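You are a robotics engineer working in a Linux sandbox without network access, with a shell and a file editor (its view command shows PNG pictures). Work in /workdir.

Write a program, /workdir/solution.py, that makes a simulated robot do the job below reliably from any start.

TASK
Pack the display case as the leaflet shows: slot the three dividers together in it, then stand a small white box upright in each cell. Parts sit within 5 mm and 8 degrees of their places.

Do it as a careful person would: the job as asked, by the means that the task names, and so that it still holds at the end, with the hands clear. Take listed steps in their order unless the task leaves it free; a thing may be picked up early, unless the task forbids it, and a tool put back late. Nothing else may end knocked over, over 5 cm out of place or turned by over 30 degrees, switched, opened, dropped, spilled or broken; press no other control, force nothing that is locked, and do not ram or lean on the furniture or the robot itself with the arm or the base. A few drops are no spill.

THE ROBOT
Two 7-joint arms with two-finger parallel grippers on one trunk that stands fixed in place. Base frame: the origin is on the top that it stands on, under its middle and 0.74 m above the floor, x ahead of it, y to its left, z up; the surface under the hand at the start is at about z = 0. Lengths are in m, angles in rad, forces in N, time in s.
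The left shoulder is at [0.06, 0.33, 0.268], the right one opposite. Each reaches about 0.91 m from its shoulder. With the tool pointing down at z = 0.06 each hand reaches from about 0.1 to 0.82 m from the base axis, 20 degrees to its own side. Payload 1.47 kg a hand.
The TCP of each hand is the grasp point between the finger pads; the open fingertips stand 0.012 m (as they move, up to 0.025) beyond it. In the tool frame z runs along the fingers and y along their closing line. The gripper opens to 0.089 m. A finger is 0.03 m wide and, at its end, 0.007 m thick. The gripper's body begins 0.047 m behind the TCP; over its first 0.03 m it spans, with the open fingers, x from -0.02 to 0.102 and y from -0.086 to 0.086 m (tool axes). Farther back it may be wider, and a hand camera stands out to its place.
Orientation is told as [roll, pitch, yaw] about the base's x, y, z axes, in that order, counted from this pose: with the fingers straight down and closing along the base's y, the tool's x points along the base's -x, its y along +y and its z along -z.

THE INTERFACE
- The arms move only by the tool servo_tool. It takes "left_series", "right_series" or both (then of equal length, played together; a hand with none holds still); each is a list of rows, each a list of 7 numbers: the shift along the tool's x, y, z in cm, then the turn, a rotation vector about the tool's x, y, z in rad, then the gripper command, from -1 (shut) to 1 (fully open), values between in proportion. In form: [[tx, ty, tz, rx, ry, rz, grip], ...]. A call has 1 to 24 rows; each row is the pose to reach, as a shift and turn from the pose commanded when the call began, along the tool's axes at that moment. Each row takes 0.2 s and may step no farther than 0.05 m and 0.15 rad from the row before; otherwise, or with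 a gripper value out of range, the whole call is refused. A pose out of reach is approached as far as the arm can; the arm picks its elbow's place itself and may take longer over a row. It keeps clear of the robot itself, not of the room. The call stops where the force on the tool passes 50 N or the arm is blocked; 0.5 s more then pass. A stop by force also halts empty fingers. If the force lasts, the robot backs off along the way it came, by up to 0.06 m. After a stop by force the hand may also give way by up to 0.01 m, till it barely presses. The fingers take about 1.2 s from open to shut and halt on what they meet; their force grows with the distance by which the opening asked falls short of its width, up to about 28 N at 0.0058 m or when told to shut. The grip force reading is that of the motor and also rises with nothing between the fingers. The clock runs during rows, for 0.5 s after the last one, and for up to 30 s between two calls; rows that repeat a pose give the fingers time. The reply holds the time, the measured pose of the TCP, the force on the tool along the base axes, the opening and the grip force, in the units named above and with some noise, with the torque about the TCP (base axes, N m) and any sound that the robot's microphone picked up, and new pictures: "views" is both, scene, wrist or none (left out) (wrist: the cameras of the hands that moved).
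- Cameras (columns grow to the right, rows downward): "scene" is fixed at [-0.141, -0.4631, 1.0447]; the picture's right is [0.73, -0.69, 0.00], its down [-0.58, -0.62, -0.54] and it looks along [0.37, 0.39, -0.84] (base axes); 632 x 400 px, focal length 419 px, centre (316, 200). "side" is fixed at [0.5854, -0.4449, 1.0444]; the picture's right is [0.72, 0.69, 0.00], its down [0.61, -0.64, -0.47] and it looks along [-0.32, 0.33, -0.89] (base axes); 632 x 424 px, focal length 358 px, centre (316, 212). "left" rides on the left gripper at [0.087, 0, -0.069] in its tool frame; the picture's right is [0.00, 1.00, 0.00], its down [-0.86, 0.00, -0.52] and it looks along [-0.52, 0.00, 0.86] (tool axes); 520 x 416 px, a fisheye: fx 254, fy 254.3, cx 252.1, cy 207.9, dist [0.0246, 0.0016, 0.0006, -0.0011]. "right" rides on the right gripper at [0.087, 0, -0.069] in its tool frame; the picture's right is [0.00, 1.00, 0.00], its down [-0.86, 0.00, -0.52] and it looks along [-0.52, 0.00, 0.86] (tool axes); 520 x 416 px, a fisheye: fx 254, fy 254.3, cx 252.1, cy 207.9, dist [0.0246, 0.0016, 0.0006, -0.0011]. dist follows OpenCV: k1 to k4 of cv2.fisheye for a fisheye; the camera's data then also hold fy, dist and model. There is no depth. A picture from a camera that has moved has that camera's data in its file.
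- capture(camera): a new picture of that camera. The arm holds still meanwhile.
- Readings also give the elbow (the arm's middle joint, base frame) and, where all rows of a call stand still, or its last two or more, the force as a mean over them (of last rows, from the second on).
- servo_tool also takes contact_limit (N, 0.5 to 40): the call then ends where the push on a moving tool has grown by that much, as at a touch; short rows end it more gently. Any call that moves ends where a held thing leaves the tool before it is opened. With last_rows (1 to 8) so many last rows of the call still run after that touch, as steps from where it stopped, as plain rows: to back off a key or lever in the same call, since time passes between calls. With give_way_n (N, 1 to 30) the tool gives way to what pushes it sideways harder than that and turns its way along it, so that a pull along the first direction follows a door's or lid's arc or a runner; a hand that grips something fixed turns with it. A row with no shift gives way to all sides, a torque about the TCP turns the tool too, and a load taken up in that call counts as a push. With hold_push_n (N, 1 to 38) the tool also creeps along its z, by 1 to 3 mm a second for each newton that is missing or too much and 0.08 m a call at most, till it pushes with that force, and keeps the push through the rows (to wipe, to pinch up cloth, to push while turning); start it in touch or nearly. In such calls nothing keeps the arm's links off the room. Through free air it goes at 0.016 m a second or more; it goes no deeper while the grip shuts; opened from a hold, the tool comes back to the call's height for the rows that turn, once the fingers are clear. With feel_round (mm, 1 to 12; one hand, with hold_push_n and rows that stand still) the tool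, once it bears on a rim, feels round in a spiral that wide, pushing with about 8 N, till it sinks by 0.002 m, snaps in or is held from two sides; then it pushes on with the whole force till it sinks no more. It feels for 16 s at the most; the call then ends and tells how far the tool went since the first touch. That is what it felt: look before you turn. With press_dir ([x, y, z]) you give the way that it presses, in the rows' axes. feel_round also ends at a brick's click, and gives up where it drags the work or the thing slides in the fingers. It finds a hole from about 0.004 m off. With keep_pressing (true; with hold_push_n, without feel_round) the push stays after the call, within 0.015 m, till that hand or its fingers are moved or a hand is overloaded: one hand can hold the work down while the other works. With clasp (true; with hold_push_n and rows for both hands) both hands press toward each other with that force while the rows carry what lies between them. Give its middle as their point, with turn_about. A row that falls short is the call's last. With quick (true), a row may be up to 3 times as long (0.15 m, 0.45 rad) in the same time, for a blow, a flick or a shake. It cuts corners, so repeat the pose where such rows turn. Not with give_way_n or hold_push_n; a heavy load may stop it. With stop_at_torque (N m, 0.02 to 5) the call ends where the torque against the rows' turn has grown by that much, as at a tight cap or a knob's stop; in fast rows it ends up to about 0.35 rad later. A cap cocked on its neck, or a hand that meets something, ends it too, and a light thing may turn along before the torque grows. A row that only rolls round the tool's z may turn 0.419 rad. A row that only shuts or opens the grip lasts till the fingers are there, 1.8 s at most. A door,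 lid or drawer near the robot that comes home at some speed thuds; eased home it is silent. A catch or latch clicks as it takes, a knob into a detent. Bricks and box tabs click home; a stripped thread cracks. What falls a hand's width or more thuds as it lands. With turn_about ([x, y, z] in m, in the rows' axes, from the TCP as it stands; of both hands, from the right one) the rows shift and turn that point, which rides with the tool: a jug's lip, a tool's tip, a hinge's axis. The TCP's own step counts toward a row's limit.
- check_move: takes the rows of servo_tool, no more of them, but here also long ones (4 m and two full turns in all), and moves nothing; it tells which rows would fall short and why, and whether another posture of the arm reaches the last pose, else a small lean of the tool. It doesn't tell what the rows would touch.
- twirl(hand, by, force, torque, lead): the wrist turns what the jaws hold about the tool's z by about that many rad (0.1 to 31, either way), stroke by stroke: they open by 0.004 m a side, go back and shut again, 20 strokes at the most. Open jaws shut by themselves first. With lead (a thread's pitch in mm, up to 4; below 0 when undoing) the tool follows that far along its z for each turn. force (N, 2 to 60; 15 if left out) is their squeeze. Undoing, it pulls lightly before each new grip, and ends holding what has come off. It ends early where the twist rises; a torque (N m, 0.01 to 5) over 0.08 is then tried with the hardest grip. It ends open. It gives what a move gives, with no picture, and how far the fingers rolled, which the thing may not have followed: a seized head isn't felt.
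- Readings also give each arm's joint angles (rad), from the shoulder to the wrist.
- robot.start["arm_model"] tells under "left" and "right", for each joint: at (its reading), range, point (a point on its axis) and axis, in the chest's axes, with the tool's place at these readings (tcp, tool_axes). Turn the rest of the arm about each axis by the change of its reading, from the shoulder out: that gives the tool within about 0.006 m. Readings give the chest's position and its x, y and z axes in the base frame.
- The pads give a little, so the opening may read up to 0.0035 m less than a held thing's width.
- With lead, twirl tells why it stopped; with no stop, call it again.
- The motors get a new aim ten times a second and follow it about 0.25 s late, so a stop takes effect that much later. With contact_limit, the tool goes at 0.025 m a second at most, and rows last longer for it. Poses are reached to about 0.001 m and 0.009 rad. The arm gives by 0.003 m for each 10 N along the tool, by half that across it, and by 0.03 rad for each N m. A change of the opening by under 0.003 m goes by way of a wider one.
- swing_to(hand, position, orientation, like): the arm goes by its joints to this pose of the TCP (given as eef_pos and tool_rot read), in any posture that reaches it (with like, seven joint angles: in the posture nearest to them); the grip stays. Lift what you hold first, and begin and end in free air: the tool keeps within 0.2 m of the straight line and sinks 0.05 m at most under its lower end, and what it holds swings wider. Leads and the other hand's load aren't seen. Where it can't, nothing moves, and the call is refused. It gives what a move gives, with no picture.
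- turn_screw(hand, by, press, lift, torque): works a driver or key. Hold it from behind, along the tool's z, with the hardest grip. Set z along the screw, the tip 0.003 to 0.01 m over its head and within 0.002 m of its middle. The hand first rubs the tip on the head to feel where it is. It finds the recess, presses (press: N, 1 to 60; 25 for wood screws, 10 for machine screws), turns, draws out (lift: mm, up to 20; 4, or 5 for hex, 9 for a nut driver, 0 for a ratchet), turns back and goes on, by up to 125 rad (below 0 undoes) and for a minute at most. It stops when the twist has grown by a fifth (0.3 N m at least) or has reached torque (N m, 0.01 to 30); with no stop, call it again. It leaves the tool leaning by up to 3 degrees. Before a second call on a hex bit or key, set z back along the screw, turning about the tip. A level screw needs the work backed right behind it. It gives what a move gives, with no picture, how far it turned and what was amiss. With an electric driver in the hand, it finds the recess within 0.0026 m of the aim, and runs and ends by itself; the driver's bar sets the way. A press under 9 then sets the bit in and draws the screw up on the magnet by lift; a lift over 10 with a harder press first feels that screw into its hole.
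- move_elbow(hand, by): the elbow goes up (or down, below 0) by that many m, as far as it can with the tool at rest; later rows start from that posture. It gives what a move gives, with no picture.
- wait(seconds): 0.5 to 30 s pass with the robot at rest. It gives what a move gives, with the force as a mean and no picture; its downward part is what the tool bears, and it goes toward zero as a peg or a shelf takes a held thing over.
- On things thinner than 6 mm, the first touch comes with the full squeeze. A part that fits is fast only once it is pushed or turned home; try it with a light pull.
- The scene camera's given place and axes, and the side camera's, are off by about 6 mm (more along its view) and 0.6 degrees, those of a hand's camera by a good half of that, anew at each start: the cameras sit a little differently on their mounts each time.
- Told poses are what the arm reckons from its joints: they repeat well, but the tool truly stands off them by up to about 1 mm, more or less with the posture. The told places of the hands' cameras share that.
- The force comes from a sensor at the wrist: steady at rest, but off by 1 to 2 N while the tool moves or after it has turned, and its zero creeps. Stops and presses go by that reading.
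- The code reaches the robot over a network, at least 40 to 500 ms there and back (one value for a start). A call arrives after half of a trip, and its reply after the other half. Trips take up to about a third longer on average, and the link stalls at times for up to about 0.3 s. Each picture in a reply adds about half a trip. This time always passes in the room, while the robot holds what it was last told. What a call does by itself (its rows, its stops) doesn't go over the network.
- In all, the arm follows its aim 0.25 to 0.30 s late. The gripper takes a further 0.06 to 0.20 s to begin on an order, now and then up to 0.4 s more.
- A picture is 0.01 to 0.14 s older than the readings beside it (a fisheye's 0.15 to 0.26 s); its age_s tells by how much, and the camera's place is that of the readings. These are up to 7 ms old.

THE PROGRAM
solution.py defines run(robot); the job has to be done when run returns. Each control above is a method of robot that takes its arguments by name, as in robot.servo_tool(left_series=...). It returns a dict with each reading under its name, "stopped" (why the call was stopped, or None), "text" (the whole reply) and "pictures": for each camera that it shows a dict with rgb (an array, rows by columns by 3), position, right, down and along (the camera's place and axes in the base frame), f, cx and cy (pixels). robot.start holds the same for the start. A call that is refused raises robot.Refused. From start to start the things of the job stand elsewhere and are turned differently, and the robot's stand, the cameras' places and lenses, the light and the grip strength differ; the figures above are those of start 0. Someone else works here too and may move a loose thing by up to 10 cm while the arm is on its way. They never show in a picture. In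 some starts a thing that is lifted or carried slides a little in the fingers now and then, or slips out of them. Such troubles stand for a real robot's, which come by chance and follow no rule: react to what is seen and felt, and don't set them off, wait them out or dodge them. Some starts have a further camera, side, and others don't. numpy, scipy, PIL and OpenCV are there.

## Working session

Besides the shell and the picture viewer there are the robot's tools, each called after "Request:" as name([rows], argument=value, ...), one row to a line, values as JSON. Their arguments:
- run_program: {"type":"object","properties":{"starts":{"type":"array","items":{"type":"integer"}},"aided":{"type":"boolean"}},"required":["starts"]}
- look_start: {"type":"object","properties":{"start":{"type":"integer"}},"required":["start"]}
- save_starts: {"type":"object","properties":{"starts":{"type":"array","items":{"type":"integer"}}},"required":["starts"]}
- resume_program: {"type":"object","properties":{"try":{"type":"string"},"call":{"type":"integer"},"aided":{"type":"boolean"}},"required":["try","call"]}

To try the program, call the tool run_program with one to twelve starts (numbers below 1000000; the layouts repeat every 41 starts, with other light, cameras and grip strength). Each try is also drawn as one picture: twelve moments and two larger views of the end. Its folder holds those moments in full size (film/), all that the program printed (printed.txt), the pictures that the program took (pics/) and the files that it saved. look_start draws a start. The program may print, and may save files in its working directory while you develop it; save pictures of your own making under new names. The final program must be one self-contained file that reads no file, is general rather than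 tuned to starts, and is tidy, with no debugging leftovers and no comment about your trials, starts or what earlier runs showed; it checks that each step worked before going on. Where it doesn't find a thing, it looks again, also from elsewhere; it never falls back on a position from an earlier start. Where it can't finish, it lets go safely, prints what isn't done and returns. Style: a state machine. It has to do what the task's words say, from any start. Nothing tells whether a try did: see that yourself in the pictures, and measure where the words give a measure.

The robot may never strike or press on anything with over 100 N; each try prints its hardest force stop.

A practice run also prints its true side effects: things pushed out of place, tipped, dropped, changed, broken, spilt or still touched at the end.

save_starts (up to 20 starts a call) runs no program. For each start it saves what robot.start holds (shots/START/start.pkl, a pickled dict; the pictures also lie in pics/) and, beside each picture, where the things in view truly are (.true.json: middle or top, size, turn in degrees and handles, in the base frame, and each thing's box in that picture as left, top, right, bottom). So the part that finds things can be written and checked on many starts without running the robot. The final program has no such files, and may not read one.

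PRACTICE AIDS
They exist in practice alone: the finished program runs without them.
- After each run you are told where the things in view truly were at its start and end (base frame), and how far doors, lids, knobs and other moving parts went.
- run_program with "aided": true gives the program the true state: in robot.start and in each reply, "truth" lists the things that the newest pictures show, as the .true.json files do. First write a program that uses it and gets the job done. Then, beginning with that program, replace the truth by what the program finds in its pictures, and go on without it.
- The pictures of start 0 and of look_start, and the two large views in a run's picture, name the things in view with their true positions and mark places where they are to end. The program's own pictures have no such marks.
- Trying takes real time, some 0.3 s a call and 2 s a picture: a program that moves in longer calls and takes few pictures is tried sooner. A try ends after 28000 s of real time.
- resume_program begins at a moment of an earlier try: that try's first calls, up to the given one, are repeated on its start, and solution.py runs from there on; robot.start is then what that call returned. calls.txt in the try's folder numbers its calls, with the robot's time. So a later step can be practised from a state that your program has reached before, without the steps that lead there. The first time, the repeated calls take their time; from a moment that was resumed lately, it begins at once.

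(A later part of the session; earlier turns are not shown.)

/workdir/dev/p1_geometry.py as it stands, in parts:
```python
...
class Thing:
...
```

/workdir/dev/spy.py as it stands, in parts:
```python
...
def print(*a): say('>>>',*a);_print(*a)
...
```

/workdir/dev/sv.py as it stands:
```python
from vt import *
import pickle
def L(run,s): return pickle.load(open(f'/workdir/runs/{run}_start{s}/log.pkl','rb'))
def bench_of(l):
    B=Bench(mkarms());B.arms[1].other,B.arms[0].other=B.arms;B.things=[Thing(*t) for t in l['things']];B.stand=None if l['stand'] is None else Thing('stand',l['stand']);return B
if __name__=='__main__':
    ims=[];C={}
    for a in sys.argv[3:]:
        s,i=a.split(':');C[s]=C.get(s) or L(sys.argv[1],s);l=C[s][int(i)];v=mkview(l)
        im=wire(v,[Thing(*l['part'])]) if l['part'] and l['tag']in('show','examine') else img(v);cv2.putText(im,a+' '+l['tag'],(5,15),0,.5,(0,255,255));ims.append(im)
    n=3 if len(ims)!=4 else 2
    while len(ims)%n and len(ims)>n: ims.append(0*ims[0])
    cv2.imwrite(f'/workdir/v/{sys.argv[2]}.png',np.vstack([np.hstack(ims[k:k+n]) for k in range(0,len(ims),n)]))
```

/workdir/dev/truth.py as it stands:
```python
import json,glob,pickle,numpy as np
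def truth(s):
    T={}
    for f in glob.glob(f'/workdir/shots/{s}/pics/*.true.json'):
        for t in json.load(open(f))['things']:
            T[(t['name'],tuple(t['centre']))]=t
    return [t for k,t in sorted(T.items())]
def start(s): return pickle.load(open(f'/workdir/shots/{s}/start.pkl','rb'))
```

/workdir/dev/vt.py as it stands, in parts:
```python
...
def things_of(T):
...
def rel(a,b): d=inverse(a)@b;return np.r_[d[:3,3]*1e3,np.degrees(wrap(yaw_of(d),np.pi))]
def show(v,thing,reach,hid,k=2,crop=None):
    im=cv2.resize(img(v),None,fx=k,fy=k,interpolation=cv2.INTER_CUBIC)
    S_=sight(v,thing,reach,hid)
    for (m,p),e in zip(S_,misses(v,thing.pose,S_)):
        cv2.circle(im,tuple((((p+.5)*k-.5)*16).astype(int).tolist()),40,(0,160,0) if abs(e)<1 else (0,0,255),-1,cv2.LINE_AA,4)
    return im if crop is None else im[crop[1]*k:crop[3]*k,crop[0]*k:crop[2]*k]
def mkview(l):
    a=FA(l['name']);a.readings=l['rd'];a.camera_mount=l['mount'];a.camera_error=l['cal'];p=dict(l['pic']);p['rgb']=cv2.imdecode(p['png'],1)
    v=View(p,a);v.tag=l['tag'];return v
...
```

```bash
cd /workdir/dev && for s in 49 106; do sed -n 4,9p ../runs/034_start$s/out.txt | cut -c1-170; done; sed -n 2,22p ../runs/034_start47/out.txt | cut -c1-170; sed -n 2,6p ../runs/034_start63/out.txt | cut -c1-170; cat > t_k1.py <<'EOF'
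from sv import *
for s in sys.argv[2:]:
    Lg=L(sys.argv[1],s);o=[]
    for i,l in enumerate(Lg):
        if l['tag']=='grip' and Lg[i-1]['tag']=='grip' and l['truth']:
            k,P=l['part'];T=[t for m in Lg[i-2:i] for t in things_of(m['truth']) if t.kind==k];t=min(T,key=lambda t:np.linalg.norm(t.middle-P[:3,3]));o.append(k[0]+'%.1f'%rel(t.pose,P)[0])
    c=[t for l in Lg[8:16] for t in things_of(l['truth']) if t.kind=='case'][0];C=[t[1] for t in Lg[20]['things'] if t[0]=='case'][0]
    print(s,'case',((C[:3,3]-c.middle)*1e3).round(1),*o)
EOF
python t_k1.py 034 42 49 68 96 92 94 63 102 47 87 98 106
```

```text
114 #16 choose the short divider left cost 0.1 lean 0.0 off 0 [273.1 572.3] 
   stop insert row 8 (left hand): the held thing left the tool;  [283.9 251.1 160.8] F [0.3, 0.0, 0.0]
>>> Setback: the short divider is not in the fingers, which stand 0 mm apart
187 #22 recover left -> search
204 #25 search left -> find_fallen
   found short divider 0.44 [285. 249.  47.] tilt 3 err [-0.5 -0.8  0.5  0.6]
127 #17 choose the short divider left cost 0.6 lean -0.2 off -2 [257.8 349.1] 
   HEARD thud
>>> Setback: the short divider is not in the fingers, which stand 0 mm apart
   stop recover row 1 (left hand): the held thing left the tool;  [-186.1 -706.9  419.8] F [0.7, 0.8, -0.5]
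198 #22 recover left -> search
219 #25 search left -> find_fallen
106 #17 calibrate_cameras [-0.1 -0.8 -0.6 -2.2  0.5  4.7 -8.8] [-1.2 -4.4  4.7 -3.7  1.   2.8 -5.6] [285.1 -49.4  40. ] -89.94
106 #17 find_parts [] [('ca', 285, -49), ('le', 591, -30), ('sh', 191, 314), ('lo', 253, 319), ('lo', 315, 324), ('bo', 212, -276), ('bo', 449, -157), ('bo', 93, -203), (
106 #17 choose the short divider left cost 1.9 lean -0.4 off 5 [191.  313.7] 
141 #17 choose the short divider left cost 1.9 lean -0.4 off 5 [191.  313.7] 
141 #17 choose the short divider left cost 2.0 lean 0.4 off 5 [191.  313.7] 
141 #17 choose the short divider left cost 2.1 lean 0.4 off 5 [191.  313.7] 
141 #17 choose the short divider left cost 2.7 lean -0.4 off 25 [191.  313.7] 
   hold #21 0.71 [0. 0. 0. 0. 0.]
   hold #22 0.67 [ 2.6  0.2 10.7 -3.3 -0. ]
   hold #23 0.57 [ 2.6  0.2 10.7 -3.3 -0. ]
   stop insert row 14 (left hand): the force on the tool changed [308.5 -53.2 139. ] F [0.1, -0.1, -0.4]
   hold #24 0.51 [ 2.6  0.2 10.7 -3.3 -0. ]
   miss [0. 0.] 60.2
   stop insert row 11 (left hand): the force on the tool changed [306.2 -52.8 103.8] F [1.2, 2.9, 0.9]
   hold #25 0.78 [ 6.   1.1 -0.5 -7.3 -0. ]
>>> Setback: the top of the short divider is 8 mm off its height
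226 #25 recover left -> search
247 #28 search left -> find_fallen
   found short divider 0.53 [267. -52.  73.] tilt 21 err [-0.1 -0.4  1.1  0.6]
   found short divider 0.52 [268. -52.  74.] tilt 20 err [ 1.   0.2  2.1 -0.3]
   found short divider 0.52 [268. -52.  72.] tilt 21 err [ 1.4 -0.   0.4  1.4]
112 #17 calibrate_cameras [ 1.1 -1.5 -2.4 -0.5  4.4  1.  -3.9] [-4.8  0.9  0.5  1.9  0.8  1.2 -0.6] [184.6  99.8  40. ] -89.77
112 #17 find_parts [] [('ca', 185, 100), ('le', 502, 118), ('sh', 229, 377), ('lo', 284, 406), ('lo', 339, 434), ('bo', 449, -189), ('bo', 42, -160), ('bo', 471, -336), (
112 #17 choose the short divider left cost 1.2 lean -0.4 off 5 [228.8 377.4] 
   stop insert row 4 (left hand): the force on the tool changed  [186.6  99.6 134.9] F [0.0, 0.0, -0.1]
   miss [0. 0.] 45.6
42 case [-0.2  0.4  0. ] s-0.4 l0.1 l-0.1 b-0.1 b0.2 b0.7 b0.4 b0.2 b-0.1
49 case [-0.1  0.2  0. ] s0.0 l-0.1 l-0.3 b-0.1 b0.0 b-0.4 b0.7 b0.3 b-0.5
68 case [0.1 0.2 0. ] s0.2 l-0.2 l0.8 b-0.7 b-0.6 b-0.1 b0.2 b-0.2 b0.3
96 case [0.2 0.5 0. ] s-0.4 l-0.4 l0.3 b0.4 b0.3 b-0.2 b0.0 b0.3 b0.8
92 case [ 0.  -0.2  0. ] s0.1 l0.2 l-0.3 b1.9 b0.9 b1.1 b-1.2 b-1.1 b-0.8
94 case [-0.2  0.2  0. ] s-0.3 l0.3 l-0.3 b-0.4 b-0.1 b0.1 b0.4 b-0.5 b0.0 b0.0
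63 case [-0.4 -0.2  0. ] s1.3 l0.9 l-0.1 b-0.8 b0.6 b0.8 b-0.1 b-0.9 b0.2 b-0.0
102 case [0.4 0.1 0. ] s0.4 l0.4 l0.4 b-0.5 b-0.4 b0.8 b0.7 b-0.6 b-0.3
47 case [0.1 0.6 0. ] s7.2 l-0.6 l-0.3 b-0.7 b-0.6 b0.6 b0.4 b0.6 b-0.7 b1.0
87 case [-0.4  0.7  0. ] s0.3 l0.2 l0.4 b-1.3 b0.6 b-0.8 b0.1 b-0.9 b-0.8
98 case [-0.1 -0.   0. ] s-0.3 l0.3 l-0.2 b0.6 b0.0 b0.6 b0.1 b0.8 b0.4 b0.0 b0.8
106 case [0.2 0.1 0. ] s-0.4 l-0.3 l0.5 b-0.9 b0.6 b-0.1 b-0.5 b0.4 b-0.4 b0.7 b-0.1
```

```bash
cd /workdir/dev && sed -n 52,60p vt.py && grep -n "^def \|^class \|^    def " p4_vision.py && cat > t_k2.py <<'EOF'
from sv import *
Lg=L(sys.argv[1],sys.argv[2]);ims=[]
for i,reach in zip(map(int,sys.argv[3:]),(.012,.008)):
    l=Lg[i];v=mkview(l);p=Thing(*l['part']);t=min([t for t in things_of(l['truth']) if t.kind==p.kind],key=lambda t:np.linalg.norm(t.middle-p.middle));e0=rel(t.pose,p.pose)
    ims.append(show(v,p,reach,[Thing(*t) for t in l['things']],k=2));print(i,l['tag'],e0,rel(t.pose,p.pose))
cv2.imwrite('/workdir/v/k2.png',np.hstack(ims))
EOF
python t_k2.py 034 47 18 19
```

```text
def show(v,thing,reach,hid,k=2,crop=None):
    im=cv2.resize(img(v),None,fx=k,fy=k,interpolation=cv2.INTER_CUBIC)
    S_=sight(v,thing,reach,hid)
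    for (m,p),e in zip(S_,misses(v,thing.pose,S_)):
        cv2.circle(im,tuple((((p+.5)*k-.5)*16).astype(int).tolist()),40,(0,160,0) if abs(e)<1 else (0,0,255),-1,cv2.LINE_AA,4)
    return im if crop is None else im[crop[1]*k:crop[3]*k,crop[0]*k:crop[2]*k]
def mkview(l):
    a=FA(l['name']);a.readings=l['rd'];a.camera_mount=l['mount'];a.camera_error=l['cal'];p=dict(l['pic']);p['rgb']=cv2.imdecode(p['png'],1)
    v=View(p,a);v.tag=l['tag'];return v
10:class View:
13:    def __init__(self, picture, arm):
24:    def pose(self):
28:    def eye(self):
31:    def pixels(self, points):
38:    def rays(self):
46:    def clear_of_hand(self, opening):
60:    def blurred(self, width):
65:    def sample(self, points, hiders=()):
75:def ramp(values, low, high):
79:def brownness(colours):
84:def pinkness(colours):
88:def lattice(*axes):
97:def outline_probes(half_length, half_width, margin):
104:def lighter_inside(inside, outside):
109:def case_likeness(look, half):
114:def leaflet_likeness(look, half):
116:    def border(margin):
126:def box_likeness(look, half):
136:def divider_likeness(look, half):
139:    def brown(xs, y, heights):
148:def stand_likeness(look, _half):
153:def plate_likeness(look, half):
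161:def standing(kind, place):
168:def place_of(thing):
172:def likeness(kind, places, views, hiders):
200:def likely_spots(kind, spots, views, hiders):
218:def find(kind, views, known, most, least=0.5):
239:def home_in(kind, place, views, hiders, pitch, count):
249:def without_overlaps(found, known):
263:def steps(profile, spacing, blur=0.0007):
268:def card_edge(colours, spacing):
276:def card_end(colours, spacing):
283:def box_edge(colours, spacing):
287:def stripe(colours, spacing):
293:class Mark:
300:    def left(self):
304:def marks_along(response, start, end, length):
312:def marks_of(thing, eye):
338:def rounded_edge(half, top, eye_out, eye_up):
344:def sight(view, thing, reach, hiders):
371:def misses(view, pose, sightings):
381:def best_fit(residuals, spreads):
385:    def without_strays(scaled):
393:def nudged(pose, change):
397:def measure(thing, view, reach, hiders, spreads=(0.005, 0.005, 0.05)):
406:def calibrate(views, case, hiders, camera_spreads):
431:class Hold:
434:    def __init__(self, part, grasp):
437:    def possible_poses(self):
442:    def correct(self, pose):
449:    def watch(self, view):
470:    def slid(self, slide):
474:    def patterns(self, view, slides):
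486:    def polish(self, view, slide, scale):
497:    def update(self, view):
18 approach [-0.58  1.09  0.   -0.34] [-0.58  1.09  0.   -0.34]
19 grip [ 1.89  1.55  0.   -0.16] [ 1.89  1.55  0.   -0.16]
```

View /workdir/v/k2.png

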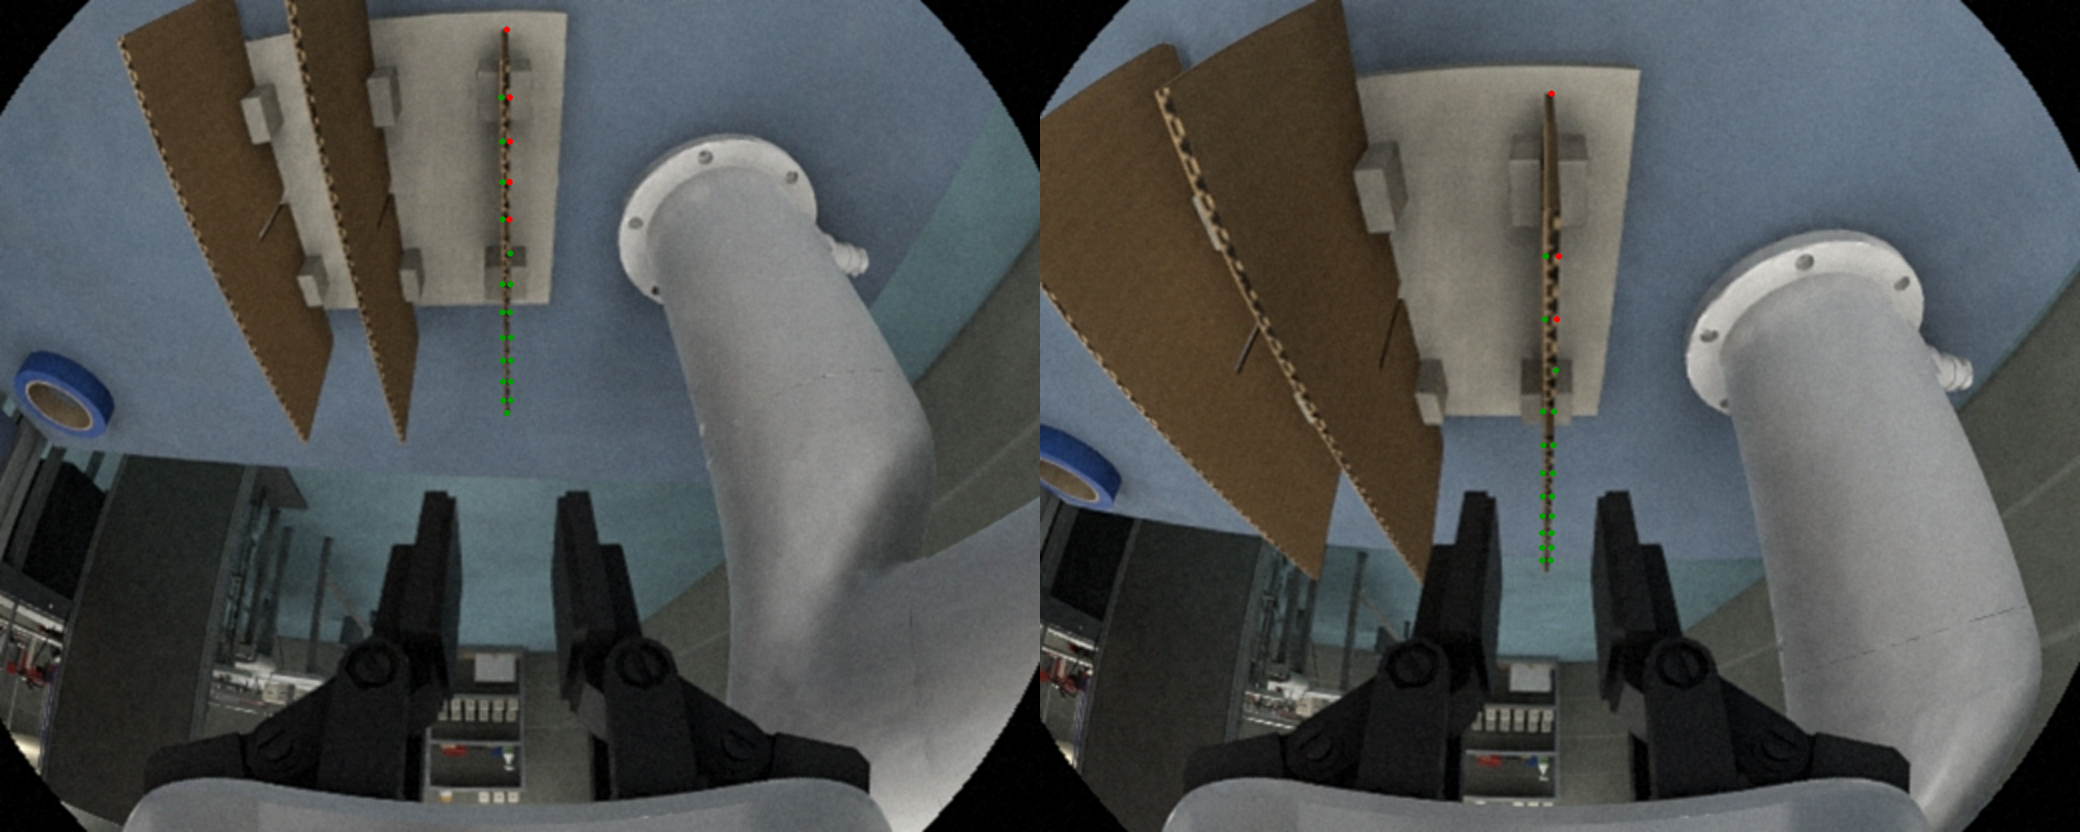

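```bash
cd /workdir/dev && sed -n 260,405p p4_vision.py
```

```text
# place across it, from right to left; above 1 means that the mark shows there.


def steps(profile, spacing, blur=0.0007):
    """The height of the step at each place of a profile."""
    return ndimage.gaussian_filter1d(profile, blur / spacing, axis=0, order=1, mode="nearest") * 2.5 * blur / spacing


def card_edge(colours, spacing):
    """Card, whether light or dark, gives way to something that isn't brown."""
    profile = colours.mean(axis=0)
    strangeness = profile @ (-0.5, 0, 1)
    inside, outside = (np.roll(strangeness / profile.mean(axis=1), round(way / spacing)) for way in (0.002, -0.002))
    return steps(strangeness, spacing) * ramp(inside, 0.4, 0.3) * ramp(outside, 0.15, 0.4) / 6


def card_end(colours, spacing):
    """A card seen edge on ends: the colour along its line becomes that of its surroundings."""
    strangeness = ndimage.gaussian_filter1d(colours @ (-0.5, 0, 1), 1, axis=0)
    beside = np.maximum(strangeness[0], strangeness[-1])
    return steps(np.clip(strangeness.min(axis=0) / np.maximum(beside, 10), 0, 1), spacing, 0.0013) / 0.25


def box_edge(colours, spacing):
    return -steps(colours.mean(axis=0) @ (1.3, 0, -0.5), spacing) / 8


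def stripe(colours, spacing):
    rise, half_width = steps(pinkness(colours.mean(axis=0)), spacing), round(0.0035 / spacing)
    return np.minimum(np.roll(rise, half_width), -np.roll(rise, -half_width)) / 0.015


@dataclass
class Mark:
    response: object
    middle: np.ndarray
    along: np.ndarray
    length: float

    @property
    def left(self):
        return np.cross(UP, self.along)


def marks_along(response, start, end, length):
    start, end = np.array(start, float), np.array(end, float)
    whole = np.linalg.norm(end - start)
    count = max(1, round(whole / length))
    return [Mark(response, start + (end - start) * (k + 0.5) / count, unit(end - start), whole / count)
            for k in range(count)]


def marks_of(thing, eye):
    """The marks, in the thing's frame, that show from `eye`; the thing lies to their right."""
    x, y, z = thing.half
    eye = carry(inverse(thing.pose), eye)
    marks = []
    for s in (-1, 1):
        if thing.kind == "case":
            marks += marks_along(card_edge, (s * 0.008, s * y, z), (s * (x - 0.004), s * y, z), 0.02)
            marks += marks_along(card_edge, (-s * (x - 0.004), s * y, z), (-s * 0.008, s * y, z), 0.02)
            marks += marks_along(card_edge, (s * x, s * (y - 0.004), z), (s * x, -s * (y - 0.004), z), 0.02)
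        elif thing.kind == "box":
            marks += marks_along(stripe, (-0.05, s * STRIPE_SIDE, z), (0.05, s * STRIPE_SIDE, z), 0.02)
            side, end = rounded_edge(y, z, s * eye[1], eye[2]), rounded_edge(x, z, s * eye[0], eye[2])
            marks += marks_along(box_edge, (-s * 0.05, s * side[0], side[1]), (s * 0.05, s * side[0], side[1]), 0.033)
            marks += marks_along(box_edge, (s * end[0], s * 0.012, end[1]), (s * end[0], -s * 0.012, end[1]), 0.012)
            if s * eye[0] > x + 0.015 and not thing.packed:
                marks += marks_along(box_edge, (s * x, s * 0.012, 0.002 - z), (s * x, -s * 0.012, 0.002 - z), 0.012)
        else:
            if s * eye[1] < y:
                marks += marks_along(card_edge, (-s * (x - 0.004), s * y, z), (s * (x - 0.004), s * y, z), 0.016)
            lower_corner = -z + 0.005 if thing.kind == "long divider" else 0.005
            corner = (s * x, 0, z if s * eye[0] < x else lower_corner)
            marks.append(Mark(card_end, np.array(corner), np.array([0, -s, 0]), 0.010))
    return marks


def rounded_edge(half, top, eye_out, eye_up):
    """Where on a box's rounded top edge the light top seems to end: (outward, upward)."""
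    angle = np.clip(np.arctan2(eye_up - top, half - eye_out), 0, np.pi / 2)
    return half - BOX_ROUNDING * (1 - np.sin(angle)), top - BOX_ROUNDING * (1 - np.cos(angle))


def sight(view, thing, reach, hiders):
    """Seeks the thing's marks, all together, within `reach` of where they should be: [(mark, pixel)]."""
    spacing = 0.00025
    across = np.arange(-reach - 0.006, reach + 0.006, spacing)
    hiders = [other for other in hiders if other is not thing and other.distance(thing.middle) < 0.3]
    marks = marks_of(thing, view.eye)
    shifts = np.linspace(-reach, reach, 1 + 2 * round(reach / 0.001))
    changes = lattice(shifts, shifts, shifts / thing.half[0])
    responses, offsets, votes = [], [], -20 * np.linalg.norm(changes[:, :2], axis=1)
    for mark in marks:
        along = np.linspace(-0.5, 0.5, 2 + int(mark.length / 0.0007)) * mark.length
        points = carry(thing.pose, mark.middle + across[:, None] * mark.left + along[:, None, None] * mark.along)
        colours, seen = view.sample(points)
        seen = seen.all(axis=0) & view.sample(points[[0, -1]], hiders)[1].all(axis=0)
        responses.append(np.maximum(mark.response(colours, spacing), 0) * ndimage.binary_erosion(seen, iterations=6))
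        offsets.append(changes @ (*mark.left[:2], mark.middle @ mark.along))
        votes = votes + np.interp(offsets[-1], across, np.log1p(responses[-1] ** 2))
    found = []
    for mark, response, offset in zip(marks, responses, offsets):
        k = np.clip(np.argmax(response * (np.abs(across - offset[votes.argmax()]) < 0.0015 + reach / 8)), 1, len(across) - 2)
        before, peak, after = response[k - 1:k + 2]
        if peak > max(1, before, after) and min(before, after) > 0:
            place = across[k] + spacing * (after - before) / (4 * peak - 2 * before - 2 * after)
            found.append((mark, view.pixels(carry(thing.pose, mark.middle + place * mark.left))))
    return found


def misses(view, pose, sightings):
    """By how many pixels the marks of a thing at `pose` miss their sightings."""
    if not sightings:
        return np.zeros(0)
    middles, alongs, pixels = map(np.array, zip(*[(mark.middle, mark.along, pixel) for mark, pixel in sightings]))
    expected = view.pixels(carry(pose, middles))
    way = unit(view.pixels(carry(pose, middles + 0.001 * alongs)) - expected)
    return way[:, 0] * (pixels - expected)[:, 1] - way[:, 1] * (pixels - expected)[:, 0]


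def best_fit(residuals, spreads):
    """The changes, each expected within its spread, that best do away with the residuals (pixels)."""
    spreads = np.array(spreads)

    def without_strays(scaled):
        errors = residuals(scaled * spreads)
        return np.r_[2 * np.sign(errors) * np.sqrt(np.log1p((errors / 0.7) ** 2)), scaled]

    rough = least_squares(lambda scaled: np.r_[residuals(scaled * spreads), 0.3 * scaled], 0 * spreads, loss="soft_l1")
    return least_squares(without_strays, rough.x).x * spreads


def nudged(pose, change):
    return pose @ upright((change[0], change[1], 0), change[2])


def measure(thing, view, reach, hiders, spreads=(0.005, 0.005, 0.05)):
    """Moves an upright thing to where the view shows it; gives the marks that agree with that."""
    expected = thing.pose
    for within in (reach, 0.6 * reach, 0.002):
        sightings = sight(view, thing, within, hiders)
        thing.pose = nudged(expected, best_fit(lambda change: misses(view, nudged(expected, change), sightings), spreads))
    return [mark for (mark, _), miss in zip(sightings, misses(view, thing.pose, sightings)) if abs(miss) < 2]
```

```bash
cd /workdir/dev; ls; wc -l p*.py; grep -n "class Aiming" -A90 p5_job.py
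```

```text
aided.py
bak6
bak7
base0.py
base1.py
build.sh
cam.py
e1.py
e2.py
e3.py
e4.py
e5.py
e6.py
e7.py
e8.py
ed.py
exp1.py
exp10.py
exp11.py
exp12.py
exp2.py
exp3.py
exp4.py
exp5.py
exp6.py
exp7.py
exp8.py
exp9.py
kin0.py
layouts.py
logs.py
meas.py
mk_fall.py
mk_pick.py
mont.py
o.sh
o2.sh
p1_geometry.py
p2_arm.py
p3_plan.py
p3b_rescue.py
p4_vision.py
p4b_fallen.py
p5_job.py
p5_job_v3.py
p5_job_v4.py
probe.py
spy.py
sv.py
t2.py
t_b1.py
t_c1.py
t_cal.py
t_drag.py
t_dry.py
t_f1.py
t_f2.py
t_f3.py
t_find.py
t_g1.py
t_h1.py
t_i1.py
t_k1.py
t_k2.py
t_meas.py
t_o1.py
t_o10.py
t_o2.py
t_o3.py
t_o4.py
t_o5.py
t_o6.py
t_o7.py
t_o8.py
t_o9.py
t_p1.py
t_plan.py
t_probe.py
t_q.py
t_q2.py
t_r1.py
t_s1.py
t_s2.py
t_s3.py
t_sl.py
t_x1.py
t_x2.py
truth.py
vt.py
   189 p1_geometry.py
   253 p2_arm.py
   236 p3_plan.py
   274 p3b_rescue.py
   520 p4_vision.py
   186 p4b_fallen.py
   824 p5_job.py
   445 p5_job_v3.py
   470 p5_job_v4.py
    18 probe.py
  3415 total
53:class Aiming:
54-    """Learns from where a part is stopped how far the aim at its place is off."""
55-
56-    def __init__(self, place, goal):
57-        """`goal` is the part's pose in the frame of the case."""
58-        self.errors = lattice(np.arange(-18, 19), np.arange(-12, 13)) * 0.0005
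59-        self.odds = (1 + np.sum((self.errors / (0.003, 0.002)) ** 2, axis=1)) ** -2
60-        # How far short it stops if it is too far toward its +x, +y, -x or -y.
61-        if place.kind == "box":
62-            beyond = carry(goal, np.r_[np.eye(3)[:2], -np.eye(3)[:2]] * (COLUMN_PITCH, ROW_PITCH, 0))
63-            self.ledges = np.where((np.abs(beyond) > np.array(SIZES["case"]) / 2).any(axis=1), 0.077, 0.088)
64-        else:
65-            self.ledges = np.array([0.078, 0.042, 0.078, 0.042])
66-
67-    def shortfalls(self, aim):
68-        off = self.errors + aim
69-        return ((np.c_[off, -off] > 0.0012) * self.ledges).max(axis=1)
70-
71-    def best(self):
72-        return max(self.errors, key=lambda aim: self.odds[self.shortfalls(aim) == 0].sum())
73-
74-    def learn(self, aim, shortfall):
75-        expected = self.shortfalls(aim)
76-        self.odds *= np.where(expected == 0, 0.002, 0.1 + np.exp(-((expected - shortfall) / 0.008) ** 2))
77-
78-
79-class Job:
80-    """The state machine. Each state is a method that does one step, checks it and returns the next state."""
81-
82-    def __init__(self, robot):
83-        readings = dict(robot.start)
84-        self.robot = robot
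85-        self.arms = [Arm(robot, name, readings) for name in ("right", "left")]
86-        self.arms[1].other, self.arms[0].other = self.arms
87-        self.bench = Bench(self.arms)
88-        self.places = packing_order()
89-        self.views = []
90-        self.surveys = self.setbacks = self.misses = self.rescues = 0
91-        self.calibrated = False
92-        self.barred = set()     # ways to take or bring a part that have failed since the last one was packed
93-        self.put_off = set()    # fallen parts that wait till there is more room round them
94-        self.doubted = set()    # places and fallen parts that were checked a second time
95-        self.arm = self.arms[0]
96-        self.place = self.part = self.transfer = self.aiming = self.remedy = None
97-
98-    def run(self):
99-        state = self.raise_hands
100-        for _ in range(MOST_STEPS):
101-            try:
102-                state = state()
103-            except (Setback, self.robot.Refused) as setback:
104-                print(f"Setback: {setback}")
105-                self.setbacks += 1
106-                state = self.recover
107-            if state == self.finish or self.setbacks > MOST_SETBACKS or self.rescues > MOST_RESCUES:
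108-                break
109-        self.finish()
110-
111-    # states: getting to know the bench
112-
113-    def raise_hands(self):
114-        for arm in self.arms:
115-            arm.move(at_height(arm.aim, max(SWING_HEIGHT + 0.01, arm.aim[2, 3])))
116-        for arm in sorted(self.arms, key=lambda arm: -abs(arm.pose[1, 3])):
117-            arm.swing(arm.parking)
118-        return self.survey
119-
120-    def survey(self):
121-        self.views = []
122-        for arm in (self.arm, self.arm.other):
123-            self.use(arm)
124-            arm.asked_opening = FULL_OPENING
125-            for viewpoint in SURVEYS[self.surveys % len(SURVEYS)]:
126-                if self.travel(arm, arm.outward(*viewpoint)):
127-                    self.views.append(arm.look())
128-        self.surveys += 1
129-        return self.find_parts if self.calibrated else self.find_case
130-
131-    def find_case(self):
132-        self.bench.things = [thing for _, thing in find("case", self.views, [], 1)]
133-        self.bench.things += [thing for _, thing in find("leaflet", self.views, self.bench.things, 1, 0.65)]
134-        if len(self.bench.things) < 2 and self.surveys < len(SURVEYS):
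135-            return self.survey
136-        return self.calibrate_cameras if self.bench.case else self.finish
137-
138-    def calibrate_cameras(self):
139-        for arm in (self.arm, self.arm.other):
140-            self.use(arm)
141-            self.views += self.look_at_case(arm)
142-            views = [view for view in self.views if view.arm is arm]
143-            if not views or calibrate(views, self.bench.case, self.bench.things, CAMERA_SPREADS) < 80:
```

```bash
cd /workdir/dev; grep -n "def marks_of" -B3 -A75 p4_vision.py
```

```text
309-            for k in range(count)]
310-
311-
312:def marks_of(thing, eye):
313-    """The marks, in the thing's frame, that show from `eye`; the thing lies to their right."""
314-    x, y, z = thing.half
315-    eye = carry(inverse(thing.pose), eye)
316-    marks = []
317-    for s in (-1, 1):
318-        if thing.kind == "case":
319-            marks += marks_along(card_edge, (s * 0.008, s * y, z), (s * (x - 0.004), s * y, z), 0.02)
320-            marks += marks_along(card_edge, (-s * (x - 0.004), s * y, z), (-s * 0.008, s * y, z), 0.02)
321-            marks += marks_along(card_edge, (s * x, s * (y - 0.004), z), (s * x, -s * (y - 0.004), z), 0.02)
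322-        elif thing.kind == "box":
323-            marks += marks_along(stripe, (-0.05, s * STRIPE_SIDE, z), (0.05, s * STRIPE_SIDE, z), 0.02)
324-            side, end = rounded_edge(y, z, s * eye[1], eye[2]), rounded_edge(x, z, s * eye[0], eye[2])
325-            marks += marks_along(box_edge, (-s * 0.05, s * side[0], side[1]), (s * 0.05, s * side[0], side[1]), 0.033)
326-            marks += marks_along(box_edge, (s * end[0], s * 0.012, end[1]), (s * end[0], -s * 0.012, end[1]), 0.012)
327-            if s * eye[0] > x + 0.015 and not thing.packed:
328-                marks += marks_along(box_edge, (s * x, s * 0.012, 0.002 - z), (s * x, -s * 0.012, 0.002 - z), 0.012)
329-        else:
330-            if s * eye[1] < y:
331-                marks += marks_along(card_edge, (-s * (x - 0.004), s * y, z), (s * (x - 0.004), s * y, z), 0.016)
332-            lower_corner = -z + 0.005 if thing.kind == "long divider" else 0.005
333-            corner = (s * x, 0, z if s * eye[0] < x else lower_corner)
334-            marks.append(Mark(card_end, np.array(corner), np.array([0, -s, 0]), 0.010))
335-    return marks
336-
337-
338-def rounded_edge(half, top, eye_out, eye_up):
339-    """Where on a box's rounded top edge the light top seems to end: (outward, upward)."""
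340-    angle = np.clip(np.arctan2(eye_up - top, half - eye_out), 0, np.pi / 2)
341-    return half - BOX_ROUNDING * (1 - np.sin(angle)), top - BOX_ROUNDING * (1 - np.cos(angle))
342-
343-
344-def sight(view, thing, reach, hiders):
345-    """Seeks the thing's marks, all together, within `reach` of where they should be: [(mark, pixel)]."""
346-    spacing = 0.00025
347-    across = np.arange(-reach - 0.006, reach + 0.006, spacing)
348-    hiders = [other for other in hiders if other is not thing and other.distance(thing.middle) < 0.3]
349-    marks = marks_of(thing, view.eye)
350-    shifts = np.linspace(-reach, reach, 1 + 2 * round(reach / 0.001))
351-    changes = lattice(shifts, shifts, shifts / thing.half[0])
352-    responses, offsets, votes = [], [], -20 * np.linalg.norm(changes[:, :2], axis=1)
353-    for mark in marks:
354-        along = np.linspace(-0.5, 0.5, 2 + int(mark.length / 0.0007)) * mark.length
355-        points = carry(thing.pose, mark.middle + across[:, None] * mark.left + along[:, None, None] * mark.along)
356-        colours, seen = view.sample(points)
357-        seen = seen.all(axis=0) & view.sample(points[[0, -1]], hiders)[1].all(axis=0)
358-        responses.append(np.maximum(mark.response(colours, spacing), 0) * ndimage.binary_erosion(seen, iterations=6))
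359-        offsets.append(changes @ (*mark.left[:2], mark.middle @ mark.along))
360-        votes = votes + np.interp(offsets[-1], across, np.log1p(responses[-1] ** 2))
361-    found = []
362-    for mark, response, offset in zip(marks, responses, offsets):
363-        k = np.clip(np.argmax(response * (np.abs(across - offset[votes.argmax()]) < 0.0015 + reach / 8)), 1, len(across) - 2)
364-        before, peak, after = response[k - 1:k + 2]
365-        if peak > max(1, before, after) and min(before, after) > 0:
366-            place = across[k] + spacing * (after - before) / (4 * peak - 2 * before - 2 * after)
367-            found.append((mark, view.pixels(carry(thing.pose, mark.middle + place * mark.left))))
368-    return found
369-
370-
371-def misses(view, pose, sightings):
372-    """By how many pixels the marks of a thing at `pose` miss their sightings."""
373-    if not sightings:
374-        return np.zeros(0)
375-    middles, alongs, pixels = map(np.array, zip(*[(mark.middle, mark.along, pixel) for mark, pixel in sightings]))
376-    expected = view.pixels(carry(pose, middles))
377-    way = unit(view.pixels(carry(pose, middles + 0.001 * alongs)) - expected)
378-    return way[:, 0] * (pixels - expected)[:, 1] - way[:, 1] * (pixels - expected)[:, 0]
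379-
380-
381-def best_fit(residuals, spreads):
382-    """The changes, each expected within its spread, that best do away with the residuals (pixels)."""
383-    spreads = np.array(spreads)
384-
385-    def without_strays(scaled):
386-        errors = residuals(scaled * spreads)
387-        return np.r_[2 * np.sign(errors) * np.sqrt(np.log1p((errors / 0.7) ** 2)), scaled]
```

```bash
cd /workdir/dev; cat p1_geometry.py
```

```text
"""Packs the display case: short divider, two long dividers, then six boxes, far row first.

Poses are 4 x 4 matrices in the base frame. A part's own frame lies at its middle, with x along
its length, y across its thickness and z up.
"""
import copy
import functools
import itertools
from dataclasses import dataclass, replace

import cv2
import numpy as np
from scipy import ndimage
from scipy.optimize import least_squares, linear_sum_assignment
from scipy.spatial.transform import Rotation

# ------------------------------------------------------------------------------ sizes (m)

CARD = 0.003
SIZES = {
    "case": (0.247, 0.174, 0.080),
    "short divider": (0.179, CARD, 0.088),
    "long divider": (0.239, CARD, 0.088),
    "stand": (0.239, 0.127, 0.088),     # the three dividers as they wait side by side
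    "plate": (0.180, 0.180, 0.008),     # the foot of their stand
    "box": (0.115, 0.050, 0.115),
    "leaflet": (0.420, 0.004, 0.297),
}
PARTS = ("long divider", "short divider", "box")
TAB = 0.006             # by which the short divider's upper half is longer, at each end
ROW_PITCH = 0.057           # from one row of cells to the next
COLUMN_PITCH = 0.122
STAND_SLOTS = (("short divider", -0.062), ("long divider", 0.0), ("long divider", 0.062))
STAND_FLOOR = SIZES["plate"][2]
LEAFLET_LEAN = 0.49         # rad from upright
BOARD_BEHIND_CASE = 0.455   # from the middle of the case to the bench's back board
BENCH_BESIDE_CASE = 0.6     # from there to either end of the bench
BENCH_FRONT = -0.06

FULL_OPENING = 0.089
FINGER_WIDTH = 0.030
FINGER_THICKNESS = 0.007
WRIST_LENGTH = 0.247        # from the TCP back to the level of the wrist's pitch joint
WRIST_OFFSET = 0.076        # from the tool's axis to that joint
CAMERA_PLACE = np.array([0.087, 0.0, -0.069])

# ------------------------------------------------------------------------------ geometry

UP = np.array([0.0, 0.0, 1.0])
FINGERS_DOWN = np.diag([1.0, -1.0, -1.0, 1.0])


def first_of(items):
    return items[0]


def wrap(angle, period=2 * np.pi):
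    return (angle + period / 2) % period - period / 2


def unit(vector):
    return vector / np.maximum(np.linalg.norm(vector, axis=-1, keepdims=True), 1e-12)


def frame(position=(0, 0, 0), rotvec=(0, 0, 0)):
    pose = np.eye(4)
    pose[:3, :3] = cv2.Rodrigues(np.asarray(rotvec, float))[0]
    pose[:3, 3] = position
    return pose


def frames(positions, rotvecs):
    poses = np.tile(np.eye(4), (len(positions), 1, 1))
    poses[:, :3, :3], poses[:, :3, 3] = Rotation.from_rotvec(rotvecs).as_matrix(), positions
    return poses


def upright(position, yaw):
    return frame(position, (0, 0, yaw))


def inverse(pose):
    result = np.eye(4)
    result[:3, :3] = pose[:3, :3].T
    result[:3, 3] = -pose[:3, :3].T @ pose[:3, 3]
    return result


def carry(pose, points):
    """Points given in the frame `pose`, told in that frame's parent."""
    return np.asarray(points, float) @ pose[:3, :3].T + pose[:3, 3]


def shifted(pose, shift):
    return frame(shift) @ pose


def at_height(pose, z):
    return shifted(pose, UP * (z - pose[2, 3]))


def yaw_of(pose):
    return np.arctan2(pose[1, 0], pose[0, 0])


def tilt_of(pose):
    return np.arccos(np.clip(pose[2, 2], -1, 1))


def heading_of(tool):
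    """Where the camera's side of a tool would point if its fingers were swung straight down."""
    return np.arctan2(tool[1, 0] + tool[0, 1], tool[0, 0] - tool[1, 1])


def slant_of(tool):
    return np.pi - tilt_of(tool)


def turned_about(point, rotvec):
    return frame(point, rotvec) @ frame(-np.array(point))


def backed_off(tool, distance):
    return tool @ frame((0, 0, -distance))


def rotvec_of(pose):
    return Rotation.from_matrix(pose[:3, :3]).as_rotvec()


def apart(a, b):
    """Distance and angle between two poses."""
    step = inverse(a) @ b
    return np.linalg.norm(step[:3, 3]), np.linalg.norm(rotvec_of(step))


def between(a, b, share):
    step = inverse(a) @ b
    return a @ frame(step[:3, 3] * share, rotvec_of(step) * share)


def tool_pose(position, heading, lean=0.0):
    """Fingers down, the camera's side toward `heading`; a positive lean raises the camera."""
    return upright(position, heading) @ frame(rotvec=(0, -lean, 0)) @ FINGERS_DOWN


def camera_pose(picture):
    return np.r_[np.transpose([picture[key] for key in ("right", "down", "along", "position")]), [(0, 0, 0, 1)]]


HALF_TURN = upright((0, 0, 0), np.pi)


@dataclass(eq=False)
class Thing:
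    kind: str
    pose: np.ndarray
    packed: bool = False
    astray: bool = False    # it has fallen, and does not stand on the bench or in its stand
    size: tuple = None

    @property
    def half(self):
        return np.array(self.size or SIZES[self.kind]) / 2

    @property
    def middle(self):
        return self.pose[:3, 3]

    def distance(self, points):
        outside = np.abs(carry(inverse(self.pose), points)) - self.half
        return np.linalg.norm(np.maximum(outside, 0), axis=-1) + np.minimum(outside.max(axis=-1), 0)

    def entry(self, eye, rays):
        """After how many of its lengths each ray from `eye` meets the thing, and the axis of that face."""
        start, rays = carry(inverse(self.pose), eye), rays @ self.pose[:3, :3] + 1e-9
        crossings = np.array([(side * (self.half + 0.0005) - start) / rays for side in (-1, 1)])
        nearer, leaves = crossings.min(axis=0), crossings.max(axis=0).min(axis=-1)
        enters = nearer.max(axis=-1)
        return np.where((enters < leaves) & (leaves > 0), enters, np.inf), nearer.argmax(axis=-1)

    def hides(self, points, eye):
        """Whether the thing stands between `eye` and each of the points."""
        return self.entry(eye, points - eye)[0] < 0.98

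    def skin(self):
        """Points spread over the thing, in its own frame."""
        return np.array(list(itertools.product(np.linspace(-1, 1, 7), (-1, 1), (-1, 0, 1)))) * self.half
```

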